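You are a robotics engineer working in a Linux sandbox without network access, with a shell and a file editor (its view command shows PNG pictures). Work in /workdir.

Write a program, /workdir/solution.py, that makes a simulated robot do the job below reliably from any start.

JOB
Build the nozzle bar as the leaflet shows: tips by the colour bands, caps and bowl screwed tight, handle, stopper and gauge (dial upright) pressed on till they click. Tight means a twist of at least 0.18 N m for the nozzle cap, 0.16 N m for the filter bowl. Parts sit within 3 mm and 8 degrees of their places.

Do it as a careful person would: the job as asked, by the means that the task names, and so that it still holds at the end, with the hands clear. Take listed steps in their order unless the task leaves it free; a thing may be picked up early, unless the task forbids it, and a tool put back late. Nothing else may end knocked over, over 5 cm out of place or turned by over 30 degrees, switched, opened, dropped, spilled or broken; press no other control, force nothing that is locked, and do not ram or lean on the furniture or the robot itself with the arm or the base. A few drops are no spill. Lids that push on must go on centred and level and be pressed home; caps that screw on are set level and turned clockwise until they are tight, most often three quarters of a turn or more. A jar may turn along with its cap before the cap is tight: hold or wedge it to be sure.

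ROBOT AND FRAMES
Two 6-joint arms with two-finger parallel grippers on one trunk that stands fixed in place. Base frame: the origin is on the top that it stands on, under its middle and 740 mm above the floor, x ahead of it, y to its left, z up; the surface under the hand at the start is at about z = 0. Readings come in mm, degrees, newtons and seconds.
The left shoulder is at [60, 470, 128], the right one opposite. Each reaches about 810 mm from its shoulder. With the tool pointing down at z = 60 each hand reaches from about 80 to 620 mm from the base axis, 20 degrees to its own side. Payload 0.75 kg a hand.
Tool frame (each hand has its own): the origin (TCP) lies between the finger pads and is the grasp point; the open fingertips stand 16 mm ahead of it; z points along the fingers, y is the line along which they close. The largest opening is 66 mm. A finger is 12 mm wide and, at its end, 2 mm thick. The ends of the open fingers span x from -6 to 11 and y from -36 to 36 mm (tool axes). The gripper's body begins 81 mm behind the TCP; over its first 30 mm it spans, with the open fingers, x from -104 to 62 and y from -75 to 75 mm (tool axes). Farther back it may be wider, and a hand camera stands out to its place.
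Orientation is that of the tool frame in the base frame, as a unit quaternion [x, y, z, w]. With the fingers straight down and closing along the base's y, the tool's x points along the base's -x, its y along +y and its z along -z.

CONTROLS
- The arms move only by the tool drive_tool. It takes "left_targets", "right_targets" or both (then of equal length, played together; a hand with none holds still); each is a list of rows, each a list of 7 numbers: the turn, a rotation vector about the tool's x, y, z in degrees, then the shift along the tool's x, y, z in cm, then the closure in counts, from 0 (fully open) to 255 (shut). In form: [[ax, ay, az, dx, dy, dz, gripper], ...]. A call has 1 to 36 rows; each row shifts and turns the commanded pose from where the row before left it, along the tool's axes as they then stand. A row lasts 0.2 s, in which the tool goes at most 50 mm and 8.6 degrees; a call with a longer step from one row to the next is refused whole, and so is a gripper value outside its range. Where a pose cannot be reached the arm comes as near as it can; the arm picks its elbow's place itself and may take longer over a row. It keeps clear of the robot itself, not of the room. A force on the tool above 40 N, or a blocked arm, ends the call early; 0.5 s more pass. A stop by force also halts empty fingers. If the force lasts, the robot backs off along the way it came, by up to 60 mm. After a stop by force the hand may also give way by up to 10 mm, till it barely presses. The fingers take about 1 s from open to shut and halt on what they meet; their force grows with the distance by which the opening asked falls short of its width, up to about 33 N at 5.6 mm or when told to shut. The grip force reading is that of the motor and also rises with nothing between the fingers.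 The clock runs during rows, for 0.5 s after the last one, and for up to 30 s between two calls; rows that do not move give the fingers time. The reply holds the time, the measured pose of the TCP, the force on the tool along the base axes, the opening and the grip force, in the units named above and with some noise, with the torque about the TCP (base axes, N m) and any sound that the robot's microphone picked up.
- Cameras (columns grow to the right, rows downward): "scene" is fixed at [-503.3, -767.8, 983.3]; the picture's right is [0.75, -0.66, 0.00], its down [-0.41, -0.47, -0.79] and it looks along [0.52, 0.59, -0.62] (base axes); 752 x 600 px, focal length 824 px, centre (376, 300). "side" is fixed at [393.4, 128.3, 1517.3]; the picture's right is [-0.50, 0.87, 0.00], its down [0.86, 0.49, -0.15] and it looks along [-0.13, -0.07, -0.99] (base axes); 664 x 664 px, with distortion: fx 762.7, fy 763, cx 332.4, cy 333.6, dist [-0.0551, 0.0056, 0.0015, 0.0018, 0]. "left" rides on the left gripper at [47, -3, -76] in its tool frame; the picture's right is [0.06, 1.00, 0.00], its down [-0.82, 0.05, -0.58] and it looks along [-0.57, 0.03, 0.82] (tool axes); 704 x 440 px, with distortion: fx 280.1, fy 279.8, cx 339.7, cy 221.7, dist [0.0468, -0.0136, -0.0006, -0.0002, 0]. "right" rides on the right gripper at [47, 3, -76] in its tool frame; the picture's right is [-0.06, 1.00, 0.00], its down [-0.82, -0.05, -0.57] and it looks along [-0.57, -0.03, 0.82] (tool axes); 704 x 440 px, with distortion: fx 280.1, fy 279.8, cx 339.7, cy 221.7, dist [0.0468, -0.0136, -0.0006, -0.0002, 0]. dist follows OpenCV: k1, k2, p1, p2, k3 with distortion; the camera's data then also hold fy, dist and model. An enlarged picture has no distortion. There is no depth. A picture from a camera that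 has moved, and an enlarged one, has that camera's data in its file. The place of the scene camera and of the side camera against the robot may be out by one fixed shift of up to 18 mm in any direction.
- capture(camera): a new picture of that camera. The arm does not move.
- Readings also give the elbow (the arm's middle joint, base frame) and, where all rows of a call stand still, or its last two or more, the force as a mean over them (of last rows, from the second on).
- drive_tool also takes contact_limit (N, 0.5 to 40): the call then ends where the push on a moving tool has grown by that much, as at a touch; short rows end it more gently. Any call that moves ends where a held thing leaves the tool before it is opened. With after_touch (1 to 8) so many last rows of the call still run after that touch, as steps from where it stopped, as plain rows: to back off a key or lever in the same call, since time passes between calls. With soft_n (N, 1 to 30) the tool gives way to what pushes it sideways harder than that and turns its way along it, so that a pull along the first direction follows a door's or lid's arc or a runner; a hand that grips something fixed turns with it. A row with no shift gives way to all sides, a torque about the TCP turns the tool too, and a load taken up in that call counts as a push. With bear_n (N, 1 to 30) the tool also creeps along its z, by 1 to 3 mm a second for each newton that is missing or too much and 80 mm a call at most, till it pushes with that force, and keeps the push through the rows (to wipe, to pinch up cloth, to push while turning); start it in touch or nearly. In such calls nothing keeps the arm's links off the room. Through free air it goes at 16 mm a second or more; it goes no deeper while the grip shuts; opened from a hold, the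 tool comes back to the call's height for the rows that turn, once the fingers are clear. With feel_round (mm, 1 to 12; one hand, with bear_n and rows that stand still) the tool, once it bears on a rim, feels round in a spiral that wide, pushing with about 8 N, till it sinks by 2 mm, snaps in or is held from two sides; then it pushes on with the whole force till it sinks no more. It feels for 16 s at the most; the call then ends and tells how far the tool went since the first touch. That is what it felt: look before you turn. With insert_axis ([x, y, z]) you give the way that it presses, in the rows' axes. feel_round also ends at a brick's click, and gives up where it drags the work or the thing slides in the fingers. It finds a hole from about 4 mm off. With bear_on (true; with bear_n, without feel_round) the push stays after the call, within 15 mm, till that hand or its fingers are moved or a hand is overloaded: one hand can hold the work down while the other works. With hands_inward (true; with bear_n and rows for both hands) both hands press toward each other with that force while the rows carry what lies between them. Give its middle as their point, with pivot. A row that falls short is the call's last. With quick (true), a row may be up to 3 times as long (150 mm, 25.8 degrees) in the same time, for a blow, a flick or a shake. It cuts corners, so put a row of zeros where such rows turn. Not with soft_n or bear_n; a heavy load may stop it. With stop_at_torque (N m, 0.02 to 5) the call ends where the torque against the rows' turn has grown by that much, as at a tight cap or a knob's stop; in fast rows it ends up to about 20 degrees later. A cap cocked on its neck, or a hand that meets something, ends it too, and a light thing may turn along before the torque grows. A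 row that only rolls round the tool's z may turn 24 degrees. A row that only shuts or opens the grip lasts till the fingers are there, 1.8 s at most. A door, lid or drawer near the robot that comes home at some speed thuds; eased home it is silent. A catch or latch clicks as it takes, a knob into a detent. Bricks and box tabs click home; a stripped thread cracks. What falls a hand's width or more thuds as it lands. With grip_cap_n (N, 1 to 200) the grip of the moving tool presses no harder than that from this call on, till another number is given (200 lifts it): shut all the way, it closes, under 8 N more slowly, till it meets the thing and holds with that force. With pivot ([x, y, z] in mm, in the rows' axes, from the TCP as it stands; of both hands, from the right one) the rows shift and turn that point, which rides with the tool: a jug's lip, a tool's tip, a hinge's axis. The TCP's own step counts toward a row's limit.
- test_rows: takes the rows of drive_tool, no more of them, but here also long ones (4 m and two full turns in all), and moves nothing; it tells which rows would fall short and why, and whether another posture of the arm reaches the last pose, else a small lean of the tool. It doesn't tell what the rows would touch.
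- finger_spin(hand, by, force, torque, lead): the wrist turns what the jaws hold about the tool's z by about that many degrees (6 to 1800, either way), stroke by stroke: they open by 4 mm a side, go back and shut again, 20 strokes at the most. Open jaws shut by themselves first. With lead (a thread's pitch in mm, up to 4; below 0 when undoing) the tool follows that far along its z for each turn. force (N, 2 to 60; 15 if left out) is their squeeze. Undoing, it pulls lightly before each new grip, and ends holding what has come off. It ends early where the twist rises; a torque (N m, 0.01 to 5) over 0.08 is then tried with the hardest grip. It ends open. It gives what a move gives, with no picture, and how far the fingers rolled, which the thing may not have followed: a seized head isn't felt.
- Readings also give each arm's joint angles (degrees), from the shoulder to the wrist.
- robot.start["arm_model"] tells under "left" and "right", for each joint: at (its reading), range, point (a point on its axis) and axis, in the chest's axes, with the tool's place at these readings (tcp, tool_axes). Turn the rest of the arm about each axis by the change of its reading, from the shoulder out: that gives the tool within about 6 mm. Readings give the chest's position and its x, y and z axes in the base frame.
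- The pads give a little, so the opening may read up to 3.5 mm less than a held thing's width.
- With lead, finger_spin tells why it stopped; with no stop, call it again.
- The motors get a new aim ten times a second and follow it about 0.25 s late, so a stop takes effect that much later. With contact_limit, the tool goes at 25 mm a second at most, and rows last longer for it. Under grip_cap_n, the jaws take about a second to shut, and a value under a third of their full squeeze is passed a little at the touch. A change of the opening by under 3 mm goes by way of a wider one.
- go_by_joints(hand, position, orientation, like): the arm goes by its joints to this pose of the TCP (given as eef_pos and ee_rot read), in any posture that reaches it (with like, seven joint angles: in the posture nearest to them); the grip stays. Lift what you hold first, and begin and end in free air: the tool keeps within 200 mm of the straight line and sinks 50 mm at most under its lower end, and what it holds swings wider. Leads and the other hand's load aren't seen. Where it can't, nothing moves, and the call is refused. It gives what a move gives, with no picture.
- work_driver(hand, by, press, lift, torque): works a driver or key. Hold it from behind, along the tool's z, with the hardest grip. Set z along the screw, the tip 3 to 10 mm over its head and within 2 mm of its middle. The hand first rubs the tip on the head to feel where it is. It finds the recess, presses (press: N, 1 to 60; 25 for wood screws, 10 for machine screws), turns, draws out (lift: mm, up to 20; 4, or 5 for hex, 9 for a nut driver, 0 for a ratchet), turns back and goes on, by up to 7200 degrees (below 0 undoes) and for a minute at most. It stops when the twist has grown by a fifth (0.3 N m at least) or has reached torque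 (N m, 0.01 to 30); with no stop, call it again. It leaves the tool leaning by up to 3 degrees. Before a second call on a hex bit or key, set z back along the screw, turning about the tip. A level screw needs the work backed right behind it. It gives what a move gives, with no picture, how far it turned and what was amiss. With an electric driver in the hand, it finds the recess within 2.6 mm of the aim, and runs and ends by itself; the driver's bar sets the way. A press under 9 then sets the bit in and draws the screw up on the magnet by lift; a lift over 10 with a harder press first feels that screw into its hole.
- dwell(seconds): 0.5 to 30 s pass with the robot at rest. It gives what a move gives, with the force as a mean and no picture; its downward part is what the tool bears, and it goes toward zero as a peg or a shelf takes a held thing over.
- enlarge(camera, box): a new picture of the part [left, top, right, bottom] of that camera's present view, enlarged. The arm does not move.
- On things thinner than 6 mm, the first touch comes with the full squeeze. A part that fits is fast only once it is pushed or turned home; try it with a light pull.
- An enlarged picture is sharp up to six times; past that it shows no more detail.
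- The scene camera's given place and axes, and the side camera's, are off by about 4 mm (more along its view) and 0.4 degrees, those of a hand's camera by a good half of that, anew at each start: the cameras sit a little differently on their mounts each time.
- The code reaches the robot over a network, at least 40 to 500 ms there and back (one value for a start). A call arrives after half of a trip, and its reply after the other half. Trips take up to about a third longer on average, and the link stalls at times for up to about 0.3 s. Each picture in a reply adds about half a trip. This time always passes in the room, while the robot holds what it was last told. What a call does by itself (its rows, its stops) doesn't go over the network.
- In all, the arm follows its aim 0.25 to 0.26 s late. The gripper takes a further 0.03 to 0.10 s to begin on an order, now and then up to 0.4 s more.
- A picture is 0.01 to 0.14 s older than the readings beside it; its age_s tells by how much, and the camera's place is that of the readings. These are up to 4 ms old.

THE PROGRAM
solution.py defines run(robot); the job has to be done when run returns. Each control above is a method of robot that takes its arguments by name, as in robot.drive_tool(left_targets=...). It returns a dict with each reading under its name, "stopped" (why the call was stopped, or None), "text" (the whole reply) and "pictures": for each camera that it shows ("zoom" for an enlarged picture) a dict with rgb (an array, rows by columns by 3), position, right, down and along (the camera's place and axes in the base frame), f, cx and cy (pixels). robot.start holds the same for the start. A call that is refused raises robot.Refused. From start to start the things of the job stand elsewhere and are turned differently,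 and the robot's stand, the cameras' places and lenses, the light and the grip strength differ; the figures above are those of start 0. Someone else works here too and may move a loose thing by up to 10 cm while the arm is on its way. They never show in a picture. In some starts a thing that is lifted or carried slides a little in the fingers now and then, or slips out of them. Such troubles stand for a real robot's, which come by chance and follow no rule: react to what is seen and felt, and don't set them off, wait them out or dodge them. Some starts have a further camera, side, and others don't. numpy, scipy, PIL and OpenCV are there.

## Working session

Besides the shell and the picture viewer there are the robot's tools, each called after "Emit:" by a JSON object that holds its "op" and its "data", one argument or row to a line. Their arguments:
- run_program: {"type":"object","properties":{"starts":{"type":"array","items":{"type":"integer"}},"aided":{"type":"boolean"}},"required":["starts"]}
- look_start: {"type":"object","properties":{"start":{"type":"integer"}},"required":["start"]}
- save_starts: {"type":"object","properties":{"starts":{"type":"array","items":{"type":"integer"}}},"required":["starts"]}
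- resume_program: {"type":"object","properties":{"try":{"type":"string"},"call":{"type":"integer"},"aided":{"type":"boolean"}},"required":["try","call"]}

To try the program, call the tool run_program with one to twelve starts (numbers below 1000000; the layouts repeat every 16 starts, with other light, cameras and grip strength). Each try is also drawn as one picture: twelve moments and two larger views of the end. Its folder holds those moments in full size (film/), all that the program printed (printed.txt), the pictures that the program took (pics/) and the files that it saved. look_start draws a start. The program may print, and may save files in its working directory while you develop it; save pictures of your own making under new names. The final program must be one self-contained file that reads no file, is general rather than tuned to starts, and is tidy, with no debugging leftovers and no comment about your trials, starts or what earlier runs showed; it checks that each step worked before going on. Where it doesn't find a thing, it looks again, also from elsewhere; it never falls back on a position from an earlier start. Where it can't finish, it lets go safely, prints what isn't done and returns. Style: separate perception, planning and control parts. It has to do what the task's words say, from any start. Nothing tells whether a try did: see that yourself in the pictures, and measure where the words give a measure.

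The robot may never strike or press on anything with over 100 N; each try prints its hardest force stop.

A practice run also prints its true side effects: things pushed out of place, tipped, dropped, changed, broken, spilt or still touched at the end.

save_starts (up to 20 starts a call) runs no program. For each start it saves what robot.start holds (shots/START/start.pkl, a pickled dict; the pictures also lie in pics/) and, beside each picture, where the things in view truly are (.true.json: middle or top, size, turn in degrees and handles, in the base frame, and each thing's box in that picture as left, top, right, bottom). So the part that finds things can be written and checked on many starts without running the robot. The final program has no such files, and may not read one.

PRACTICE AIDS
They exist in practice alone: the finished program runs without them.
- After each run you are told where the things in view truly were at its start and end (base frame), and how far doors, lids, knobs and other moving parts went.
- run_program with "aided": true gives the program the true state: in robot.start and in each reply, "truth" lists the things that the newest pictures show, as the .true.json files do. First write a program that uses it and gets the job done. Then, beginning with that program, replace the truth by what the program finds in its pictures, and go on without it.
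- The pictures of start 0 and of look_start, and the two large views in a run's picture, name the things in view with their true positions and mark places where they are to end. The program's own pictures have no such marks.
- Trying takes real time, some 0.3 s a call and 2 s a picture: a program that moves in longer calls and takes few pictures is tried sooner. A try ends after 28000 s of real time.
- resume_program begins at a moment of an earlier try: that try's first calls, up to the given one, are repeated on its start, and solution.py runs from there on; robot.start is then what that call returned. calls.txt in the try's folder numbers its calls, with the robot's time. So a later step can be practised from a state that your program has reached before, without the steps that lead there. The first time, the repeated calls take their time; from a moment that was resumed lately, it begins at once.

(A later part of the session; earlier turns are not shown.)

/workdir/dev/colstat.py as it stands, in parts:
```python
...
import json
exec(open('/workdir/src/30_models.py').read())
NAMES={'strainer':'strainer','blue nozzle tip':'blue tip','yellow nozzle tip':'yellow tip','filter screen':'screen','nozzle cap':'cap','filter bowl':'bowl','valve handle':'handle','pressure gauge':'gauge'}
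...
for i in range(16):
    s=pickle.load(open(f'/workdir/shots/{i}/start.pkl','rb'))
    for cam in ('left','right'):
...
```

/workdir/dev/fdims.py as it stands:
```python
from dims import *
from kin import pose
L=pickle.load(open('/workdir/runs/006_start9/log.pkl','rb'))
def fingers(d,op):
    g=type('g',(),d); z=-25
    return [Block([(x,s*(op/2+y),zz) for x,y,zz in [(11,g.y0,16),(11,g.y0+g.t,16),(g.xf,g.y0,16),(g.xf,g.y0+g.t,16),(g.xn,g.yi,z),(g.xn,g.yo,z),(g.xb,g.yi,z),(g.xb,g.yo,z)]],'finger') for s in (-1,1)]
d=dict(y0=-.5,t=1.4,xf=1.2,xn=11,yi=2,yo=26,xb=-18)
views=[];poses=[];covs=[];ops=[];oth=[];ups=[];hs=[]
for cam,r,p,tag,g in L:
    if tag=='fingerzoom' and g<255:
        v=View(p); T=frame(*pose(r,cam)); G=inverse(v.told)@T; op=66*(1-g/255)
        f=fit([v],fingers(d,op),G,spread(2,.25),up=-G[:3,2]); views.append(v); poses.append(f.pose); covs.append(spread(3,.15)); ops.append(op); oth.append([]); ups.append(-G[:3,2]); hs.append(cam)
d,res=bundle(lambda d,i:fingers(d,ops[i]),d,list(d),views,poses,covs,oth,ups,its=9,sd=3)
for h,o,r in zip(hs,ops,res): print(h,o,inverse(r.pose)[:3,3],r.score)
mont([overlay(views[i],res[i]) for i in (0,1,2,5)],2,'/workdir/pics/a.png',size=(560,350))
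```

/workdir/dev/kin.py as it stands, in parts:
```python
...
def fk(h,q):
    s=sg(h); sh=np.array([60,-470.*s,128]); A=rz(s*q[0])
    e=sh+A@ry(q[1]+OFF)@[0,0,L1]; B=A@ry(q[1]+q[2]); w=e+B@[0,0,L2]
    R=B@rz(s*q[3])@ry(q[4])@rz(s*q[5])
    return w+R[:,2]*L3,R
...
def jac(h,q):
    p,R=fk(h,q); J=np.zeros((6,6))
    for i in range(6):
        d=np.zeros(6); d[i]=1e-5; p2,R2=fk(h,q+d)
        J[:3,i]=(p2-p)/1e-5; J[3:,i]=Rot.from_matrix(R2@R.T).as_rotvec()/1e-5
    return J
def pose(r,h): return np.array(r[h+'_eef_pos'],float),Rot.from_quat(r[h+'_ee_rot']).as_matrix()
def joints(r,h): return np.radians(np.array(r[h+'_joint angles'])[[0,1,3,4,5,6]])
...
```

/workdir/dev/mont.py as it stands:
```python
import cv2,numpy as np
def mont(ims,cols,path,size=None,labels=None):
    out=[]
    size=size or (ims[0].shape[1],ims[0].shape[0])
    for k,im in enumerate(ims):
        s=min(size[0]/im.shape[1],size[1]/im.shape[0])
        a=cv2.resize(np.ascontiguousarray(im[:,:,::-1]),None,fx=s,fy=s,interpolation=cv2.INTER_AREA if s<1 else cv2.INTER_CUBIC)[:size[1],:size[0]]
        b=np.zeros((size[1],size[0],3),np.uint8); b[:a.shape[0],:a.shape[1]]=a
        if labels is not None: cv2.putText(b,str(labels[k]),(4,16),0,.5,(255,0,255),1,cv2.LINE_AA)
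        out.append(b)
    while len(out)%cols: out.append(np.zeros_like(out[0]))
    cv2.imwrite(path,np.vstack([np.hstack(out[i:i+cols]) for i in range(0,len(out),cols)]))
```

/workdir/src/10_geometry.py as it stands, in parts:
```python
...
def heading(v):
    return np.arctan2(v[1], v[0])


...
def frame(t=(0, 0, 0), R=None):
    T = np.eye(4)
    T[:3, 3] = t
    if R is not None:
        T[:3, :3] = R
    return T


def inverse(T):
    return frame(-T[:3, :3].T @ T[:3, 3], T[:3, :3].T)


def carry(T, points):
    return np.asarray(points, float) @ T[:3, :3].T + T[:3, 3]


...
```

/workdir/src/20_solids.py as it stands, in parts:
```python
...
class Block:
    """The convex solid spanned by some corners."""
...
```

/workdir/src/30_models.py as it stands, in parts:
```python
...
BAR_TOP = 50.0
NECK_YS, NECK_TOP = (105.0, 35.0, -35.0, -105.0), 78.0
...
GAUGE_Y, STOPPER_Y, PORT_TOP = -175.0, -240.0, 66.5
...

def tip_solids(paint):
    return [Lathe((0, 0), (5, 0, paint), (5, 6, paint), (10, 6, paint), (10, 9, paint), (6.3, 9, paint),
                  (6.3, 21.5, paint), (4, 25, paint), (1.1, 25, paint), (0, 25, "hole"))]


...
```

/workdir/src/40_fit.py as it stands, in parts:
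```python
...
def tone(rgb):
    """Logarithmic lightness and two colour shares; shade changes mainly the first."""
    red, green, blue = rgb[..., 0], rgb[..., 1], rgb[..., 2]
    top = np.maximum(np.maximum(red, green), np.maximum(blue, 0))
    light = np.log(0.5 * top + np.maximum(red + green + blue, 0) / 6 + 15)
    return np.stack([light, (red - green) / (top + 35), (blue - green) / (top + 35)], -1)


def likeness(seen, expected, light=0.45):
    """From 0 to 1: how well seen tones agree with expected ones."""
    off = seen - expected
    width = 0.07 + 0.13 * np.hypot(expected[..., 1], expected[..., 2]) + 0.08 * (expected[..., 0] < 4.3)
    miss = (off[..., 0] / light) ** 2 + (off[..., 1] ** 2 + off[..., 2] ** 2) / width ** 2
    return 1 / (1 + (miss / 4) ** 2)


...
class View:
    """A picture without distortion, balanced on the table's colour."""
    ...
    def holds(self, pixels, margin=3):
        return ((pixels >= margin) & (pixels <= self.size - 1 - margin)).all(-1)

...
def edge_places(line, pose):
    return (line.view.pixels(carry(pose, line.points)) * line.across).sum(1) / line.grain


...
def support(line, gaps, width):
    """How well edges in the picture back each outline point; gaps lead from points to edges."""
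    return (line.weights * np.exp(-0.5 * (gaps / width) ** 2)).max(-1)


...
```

```bash
cd /workdir/dev; cat > fric.py <<'E'
import pickle,numpy as np
from kin import *
from mont import *
np.set_printoptions(precision=2,suppress=True,linewidth=170)
log,pics=pickle.load(open('../runs/007_start7/log.pkl','rb'))
def fuse(r,h):
    q=joints(r,h); p,R=pose(r,h); p0,R0=fk(h,q); J=jac(h,q); e=np.r_[p-p0,Rot.from_matrix(R@R0.T).as_rotvec()]
    W=np.diag([1/.1**2]*3+[1/np.radians(.04)**2]*3); return q+np.linalg.solve(J.T@W@J+np.eye(6)/np.radians(.03)**2,J.T@W@e)
W,H=330,230; im=np.full((H*4,W*6,3),255,np.uint8)
for a,h in enumerate(('right','left')):
    C=np.degrees([l[0][h] for l in log]); Q=np.degrees([fuse(l[1],h) for l in log]); n=np.array([l[2] for l in log])
    T=np.array([jac(h,joints(l[1],h)).T@np.r_[np.array(l[1][h+'_mean force'])/1000,l[1][h+'_wrist_torque']] for l in log])
    E=C-Q; dQ=np.diff(Q,axis=0,prepend=Q[:1])
    for j in range(6):
        for b,(x,y,sx,sy) in enumerate(((dQ[:,j],E[:,j],2,2),(E[:,j],T[:,j],2,4 if j<3 else .6))):
            ox,oy=j*W+W//2,(2*a+b)*H+H//2
            cv2.line(im,(ox-W//2+5,oy),(ox+W//2-5,oy),(200,200,200)); cv2.line(im,(ox,oy-H//2+5),(ox,oy+H//2-5),(200,200,200))
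            for k in range(len(x)):
                if abs(x[k])<sx and abs(y[k])<sy: cv2.circle(im,(int(ox+x[k]/sx*W/2),int(oy-y[k]/sy*H/2)),2,(0,160,0) if n[k]==0 else (255,0,0) if k<77 else (0,0,255),-1)
        out=[]
        for half in (slice(0,77),slice(78,None)):
            e,d=E[half,j],dQ[half,j]; out.append('up %.2f(%.2f) dn %.2f(%.2f)'%(e[d>.2].mean(),e[d>.2].std(),e[d<-.2].mean(),e[d<-.2].std()))
        print(h,j,out,'slope',np.polyfit(E[:,j],T[:,j],1))
cv2.imwrite('../pics/a.png',im)
mont([(255*(p[2]['rgb']/255)**.6).astype(np.uint8) for p in pics],2,'../pics/b.png')
E
python3 fric.py
```

```text
right 0 ['up 0.04(0.08) dn -0.47(0.10)', 'up -0.05(0.09) dn -0.56(0.13)'] slope [-0.28 -0.07]
right 1 ['up 0.14(0.10) dn -1.08(0.09)', 'up 0.61(0.11) dn -0.18(0.16)'] slope [-0.21  0.05]
right 2 ['up 0.13(0.13) dn -0.62(0.19)', 'up 0.09(0.16) dn -0.74(0.13)'] slope [-1.34 -0.39]
right 3 ['up 1.07(0.14) dn 0.75(0.14)', 'up 1.02(0.09) dn 0.81(0.13)'] slope [-0.1  0.1]
right 4 ['up -0.07(0.17) dn -0.21(0.14)', 'up -0.02(0.12) dn -0.19(0.11)'] slope [-0.46 -0.1 ]
right 5 ['up -0.02(0.16) dn -0.60(0.19)', 'up -0.24(0.16) dn -0.79(0.21)'] slope [-0.07 -0.03]
left 0 ['up 0.07(0.10) dn -0.36(0.08)', 'up 0.17(0.08) dn -0.23(0.13)'] slope [-0.25 -0.03]
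left 1 ['up 0.12(0.12) dn -1.23(0.04)', 'up 0.37(0.16) dn -0.64(0.13)'] slope [-0.29  0.04]
left 2 ['up 0.06(0.26) dn -0.63(0.25)', 'up 0.11(0.16) dn -0.73(0.18)'] slope [-1.17 -0.3 ]
left 3 ['up 0.80(0.12) dn 0.59(0.13)', 'up 0.06(0.13) dn -0.15(0.15)'] slope [-0. -0.]
left 4 ['up 0.05(0.23) dn -0.04(0.18)', 'up 0.22(0.19) dn 0.09(0.17)'] slope [-0.48 -0.01]
left 5 ['up 0.24(0.15) dn -0.40(0.13)', 'up 0.41(0.24) dn -0.17(0.19)'] slope [-0.09  0.  ]
```

View /workdir/pics/a.png

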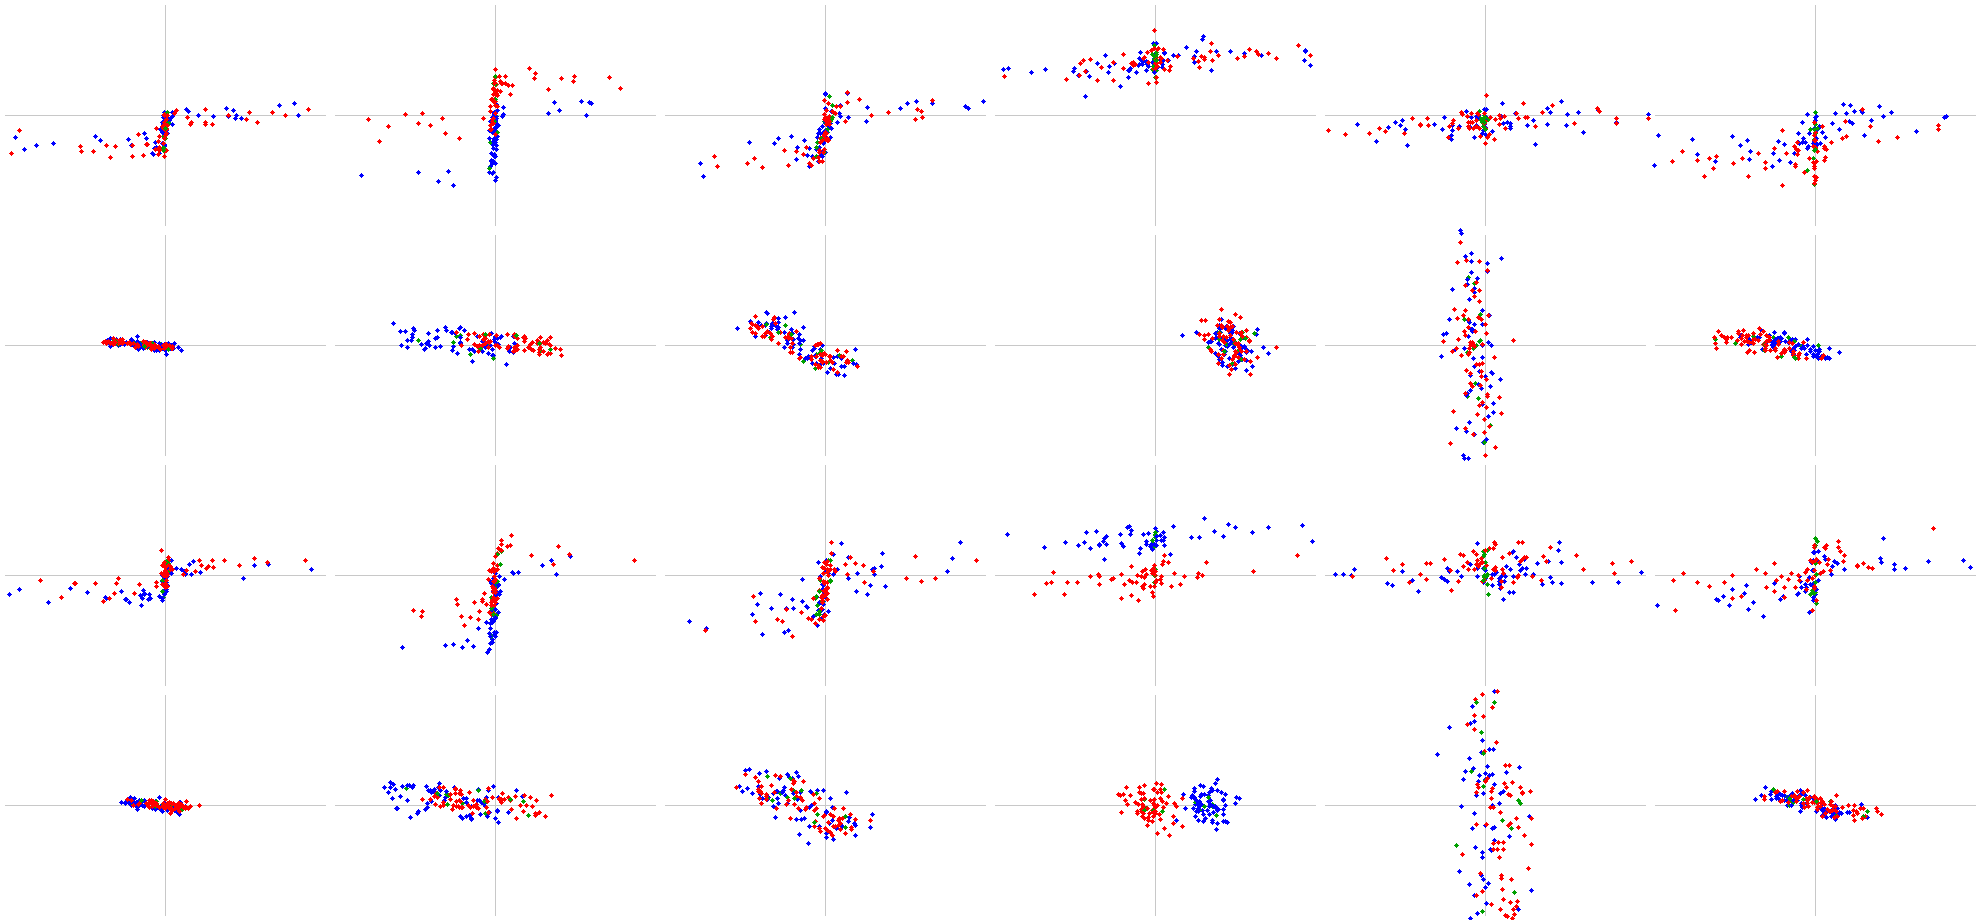

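View /workdir/pics/b.png

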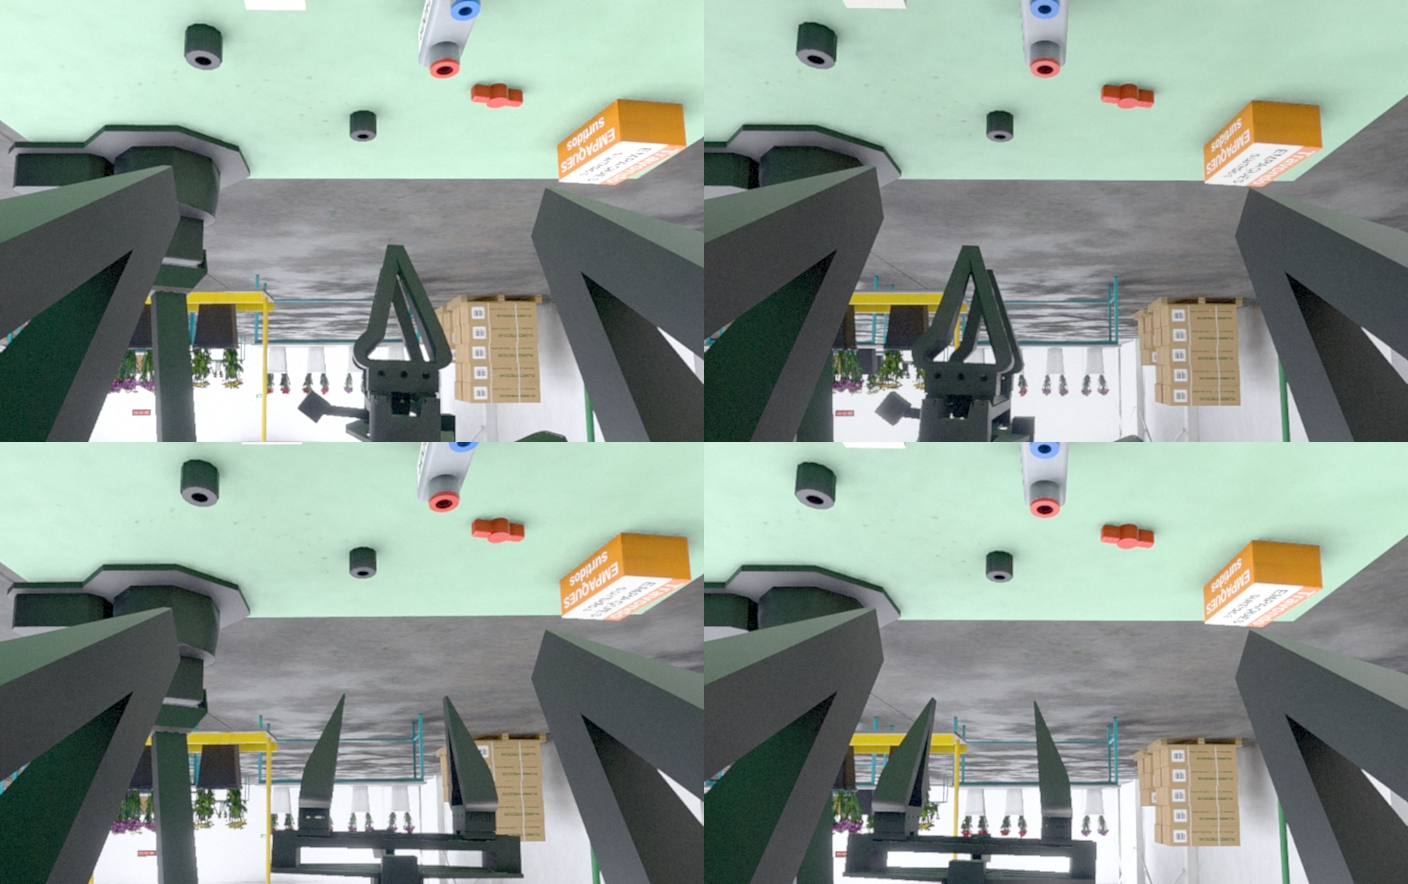

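```bash
cd /workdir/dev; sed -i 's/d=dict(y0=-.5,t=1.4,xf=1.2,xn=11,yi=2,yo=26,xb=-18)/d=dict(y0=-.37,t=1.6,xf=1.0,xn=21,yi=3.8,yo=20,xb=-14.2)/; s/d,list(d),views/d,[k for k in d if k!="yo"],views/' fdims.py; python3 fdims.py | tail -9
cat > build.py <<'E'
import glob,sys
def source(upto='99'):
    return ''.join(open(f).read() for f in sorted(glob.glob('/workdir/src/*.py')) if f.split('/')[-1][:2]<=upto)
if __name__=='__main__':
    s=source()
    for extra in sys.argv[1:]: s+='\n\n'+open(extra).read()
    compile(s,'solution.py','exec'); open('/workdir/solution.py','w').write(s)
E
cat > lib.py <<'E'
import sys,pickle,json,time,glob; sys.path.insert(0,'/workdir/dev')
import build
from mont import mont
for _f in sorted(glob.glob('/workdir/src/*.py')): exec(compile(open(_f).read(),_f,'exec'))
np.set_printoptions(precision=2,suppress=True,linewidth=170)
def overlay(view,res,scale=1,im=None):
    if im is None:
        im=np.clip(view.rgb,0,255).astype(np.uint8); im=cv2.resize(im,None,fx=scale,fy=scale,interpolation=cv2.INTER_CUBIC)
    for line in res.lines:
        if line.view is not view: continue
        px=view.pixels(carry(res.pose,line.points)); s=support(line,line.spots-edge_places(line,res.pose)[:,None],1.3)
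        for p,w in zip(px,s): cv2.circle(im,tuple((((p+.5)*scale-.5)*16).astype(int)),12,(255,0,255) if w<.3 else (0,255,255),-1,cv2.LINE_AA,4)
    return im
def start(i): return pickle.load(open(f'/workdir/shots/{i}/start.pkl','rb'))
E
cd ..; cat > src/50_survey.py <<'E'
# ======================================================================================
# Perception: finding the fixed things
# ======================================================================================

TABLE_XS, TABLE_YS = (-60, 860), (-760, 760)
BAND_COLOURS = ("blue", "yellow", "red")


def paint_map(tones, *paints):
    """How much each pixel looks like one of these paints, lit from above or from the side."""
    return np.max([likeness(tones, tone(colour).astype(np.float32))
                   for paint in paints for colour in PALETTE[PAINT[paint]]], axis=0)


def best_placement(sights, probes, headings, step):
    """The level pose at which a model's probes best match the pictures, and how well they do.
    Sights are views with their camera's pose; a probe is (points, paints, weight)."""
    margin = 400
    xs, ys = (np.arange(low - margin, high + margin, step) for low, high in (TABLE_XS, TABLE_YS))
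    ground = np.stack([*np.meshgrid(xs, ys, indexing="ij"), np.zeros((len(xs), len(ys)))], -1)
    inner, layers = margin // step, []
    for points, paints, weight in probes:
        for height in np.unique(points[:, 2]):
            layer = 0
            for view, camera in sights:
                pixels = view.pixels(carry(inverse(camera), ground + height * EZ))
                layer = layer + paint_map(tone(view.colours(pixels)), *paints) * view.holds(pixels)
            layers.append((cv2.blur(layer, (2, 2)) * weight / len(points), points[points[:, 2] == height]))
    best = (-np.inf, None)
    for turn in headings:
        total = 0
        for layer, points in layers:
            for dx, dy in np.rint((points @ rot(EZ * turn).T)[:, :2] / step).astype(int) + inner:
                total = total + layer[dx:dx + len(xs) - 2 * inner, dy:dy + len(ys) - 2 * inner]
        i, j = np.unravel_index(total.argmax(), total.shape)
        if total[i, j] > best[0]:
            best = (total[i, j], frame((xs[i + inner], ys[j + inner], 0), rot(EZ * turn)))
    return best[1], best[0] / len(sights)


def grid(xs, ys, zs):
    return np.array(list(itertools.product(xs, ys, zs)), float)


def spot_bar(sights):
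    between = (-210, -140, -70, 0, 70, 140, 205)
    probes = [(grid((-13, 13), NECK_YS, [BAR_TOP]), BAND_COLOURS, 1.0),
              (grid([0], between, [BAR_TOP]), ["grey"], 1.0),
              (grid([0], between, [BAR_TOP]), BAND_COLOURS, -1.0),
              (grid((-8, 8), [STOPPER_Y], [PORT_TOP]), ["red"], 0.3),
              (grid([0], (285, 298), [40]), ["brass"], 0.3)]
    return best_placement(sights, probes, np.arange(-180, 180, 1.5) * DEG, 5)[0]


def spot_rack(sights):
    along = np.linspace(-1, 1, 12) * (RACK_HALF[1] - 8)
    probes = [(grid((-13, 13), along, [RACK_TOP]), ["white"], 1.0),
              (grid((-45, 45), along, [RACK_TOP]), ["white"], -1.0),
              (grid([0], np.array([-1, 1]) * (RACK_HALF[1] + 18), [RACK_TOP]), ["white"], -0.2)]
    return best_placement(sights, probes, np.arange(-90, 90, 1.5) * DEG, 5)[0]


def spot_leaflet(sights):
    def on_sheet(ys, ups):
        return np.round([up * LEAFLET_UP + y * EY for y in ys for up in ups], 1)

    half, length = LEAFLET_HALF, LEAFLET_LENGTH
    across, upward = np.linspace(15 - half, half - 15, 5), np.linspace(15, length - 15, 4)
    probes = [(on_sheet(across, upward), ["white"], 2.0),
              (on_sheet((-half - 15, half + 15), upward), ["white"], -0.5),
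              (on_sheet(across, (-15, length + 15)), ["white"], -0.5)]
    return best_placement(sights, probes, np.arange(-60, 61, 3) * DEG, 8)[0]


def band_colours(sights, bar):
    """The colour of the band at each neck."""
    colours = []
    for y in NECK_YS:
        points = carry(bar, grid((-15, -12, 12, 15), (y - 10, y, y + 10), [BAR_TOP]))
        tones = np.vstack([tone(view.colours(view.pixels(carry(inverse(camera), points))[None])[0])
                           for view, camera in sights])
        colours.append(max(BAND_COLOURS, key=lambda colour: paint_map(tones, colour).sum()))
    return colours


E
python3 - <<'E'
s=open('/workdir/src/30_models.py').read()
s=s.replace('''def tip_solids''','''# The rack's axes: origin on the table under its middle, y along it.
RACK_HALF, RACK_TOP = (21.0, 246.0), 18.0
RACK = [box((-RACK_HALF[0], RACK_HALF[0]), (-RACK_HALF[1], RACK_HALF[1]), (0, RACK_TOP), "white")]

# The leaflet's axes: origin at the middle of its lower edge, y along that, leaning toward x.
LEAFLET_HALF, LEAFLET_LENGTH = 210.0, 305.0
LEAFLET_UP = np.array([np.sin(30 * DEG), 0, np.cos(30 * DEG)])
LEAFLET = [Block([LEAFLET_UP * up + y * EY + back * EX for up in (0, LEAFLET_LENGTH)
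                  for y in (-LEAFLET_HALF, LEAFLET_HALF) for back in (0, 3)], "white")]


def tip_solids''')
open('/workdir/src/30_models.py','w').write(s)
E
cat > dev/t_survey.py <<'E'
from lib import *
ims=[]
for i in range(16):
    s=start(i); t=time.time()
    for cams in (('scene','side'),('scene',)):
        sights=[(v,v.told) for v in (View(s['pictures'][c]) for c in cams)]
        B=spot_bar(sights); R=spot_rack(sights); Lf=spot_leaflet(sights)
        f=lambda T:'(%4.0f %4.0f %5.1f)'%(T[0,3],T[1,3],heading(T[:3,0])/DEG)
        print(i if len(cams)==2 else '  ',f(B),f(inverse(B)@R),f(Lf),''.join(c[0] for c in band_colours(sights,B)),end=' | ')
    print('%.1fs'%(time.time()-t))
E
cd dev; python3 t_survey.py
```

```text
y0=-0.47(0.04), t=1.56(0.16), xf=1.09(0.08), xn=19.00(0.09), yi=3.78(0.10), xb=-14.16(0.23)
right 66.0 [ 48.16   2.55 -75.27] 0.5475795837200294
right 40.117647058823536 [ 48.27   2.54 -74.67] 0.5698322738926309
right 19.41176470588235 [ 48.73   2.49 -74.11] 0.5833726703445841
right 66.0 [ 47.97   2.61 -75.4 ] 0.5613425934882573
left 66.0 [ 46.34  -5.34 -72.18] 0.7453067439204448
left 40.117647058823536 [ 46.63  -5.58 -71.35] 0.6999082626908523
left 19.41176470588235 [ 46.73  -5.48 -71.1 ] 0.597789697823691
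left 66.0 [ 46.34  -5.32 -72.19] 0.7402602978185917
0 ( 360   85   0.0) (-120   15   0.0) ( 500   64   0.0) byyb |    ( 355   75   0.0) (-115   20   0.0) ( 508   64   0.0) byyb | 1.3s
1 ( 420   45   0.0) (-120    0   0.0) ( 540   16  -9.0) byyb |    ( 400   30  -1.5) (-100   12   1.5) ( 540    8  -9.0) byyb | 1.2s
2 ( 410  -70   1.5) (-114   33  -3.0) ( 556   56  -6.0) byyb |    ( 395  -70  -1.5) (-105   12   1.5) ( 532   40  -3.0) byyb | 1.2s
3 ( 415   45   0.0) (-115    0   0.0) ( 548   88  -3.0) byyb |    ( 415   45   0.0) (-125  -50   1.5) ( 556   72  -3.0) byyb | 1.2s
4 ( 420   65   0.0) (-125    0   0.0) ( 556    0  -6.0) byyb |    ( 420   65  -1.5) (-130   -3   1.5) ( 556    0  -6.0) byyb | 1.2s
5 ( 360    0   0.0) (-120   15   0.0) ( 532  -48  -3.0) byyb |    ( 345    0  -1.5) (-105   12   1.5) ( 524  -40   0.0) byyb | 1.2s
6 ( 405   15   1.5) (-115    3  -1.5) ( 500 -136  21.0) byyb |    ( 405   20   1.5) (-115   -2  -1.5) ( 500 -128  18.0) byyb | 1.2s
7 ( 370   90   0.0) (-125    0   0.0) ( 484  208  -3.0) byyb |    ( 365   75   0.0) (-120   10   0.0) ( 476  200  -3.0) byyb | 1.2s
8 ( 355   15  -1.5) (-120   -8   1.5) ( 508    0   0.0) byyb |    ( 350   20   1.5) (-115   -2  -1.5) ( 508    0   0.0) byyb | 1.2s
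9 ( 355   95   0.0) (-125   -5   0.0) ( 508   88   3.0) byyb |    ( 345   80   0.0) (-115   15   0.0) ( 508   80   6.0) byyb | 1.2s
10 ( 430   70   0.0) (-140   30   1.5) ( 572   24  -3.0) byyb |    ( 435   65   0.0) (-130   15   0.0) ( 572   32  -3.0) byyb | 1.2s
11 ( 420  -55  -3.0) (-115   -1   3.0) ( 588  -48   0.0) byyb |    ( 425  -55  -1.5) (-131   37   0.0) ( 588  -40   3.0) byyb | 1.3s
12 ( 435   50   0.0) (-130    0   0.0) ( 580  128  -6.0) byyb |    ( 435   50   1.5) (-130    3  -1.5) ( 580  128  -6.0) byyb | 1.2s
13 ( 320   60   0.0) (-125    5   0.0) ( 396    8 -12.0) byyb |    ( 320   50   0.0) (-120   10   0.0) ( 404    8 -12.0) byyb | 1.2s
14 ( 260  -10   0.0) (-125    5   0.0) ( 380   80   0.0) byyb |    ( 260  -10   0.0) (-120    5   0.0) ( 380   80   0.0) byyb | 1.2s
15 ( 370   -5   0.0) (-125    5   0.0) ( 532    0   3.0) byyb |    ( 375   -5   0.0) (-115    0   0.0) ( 540   -8   6.0) byyb | 1.2s
```

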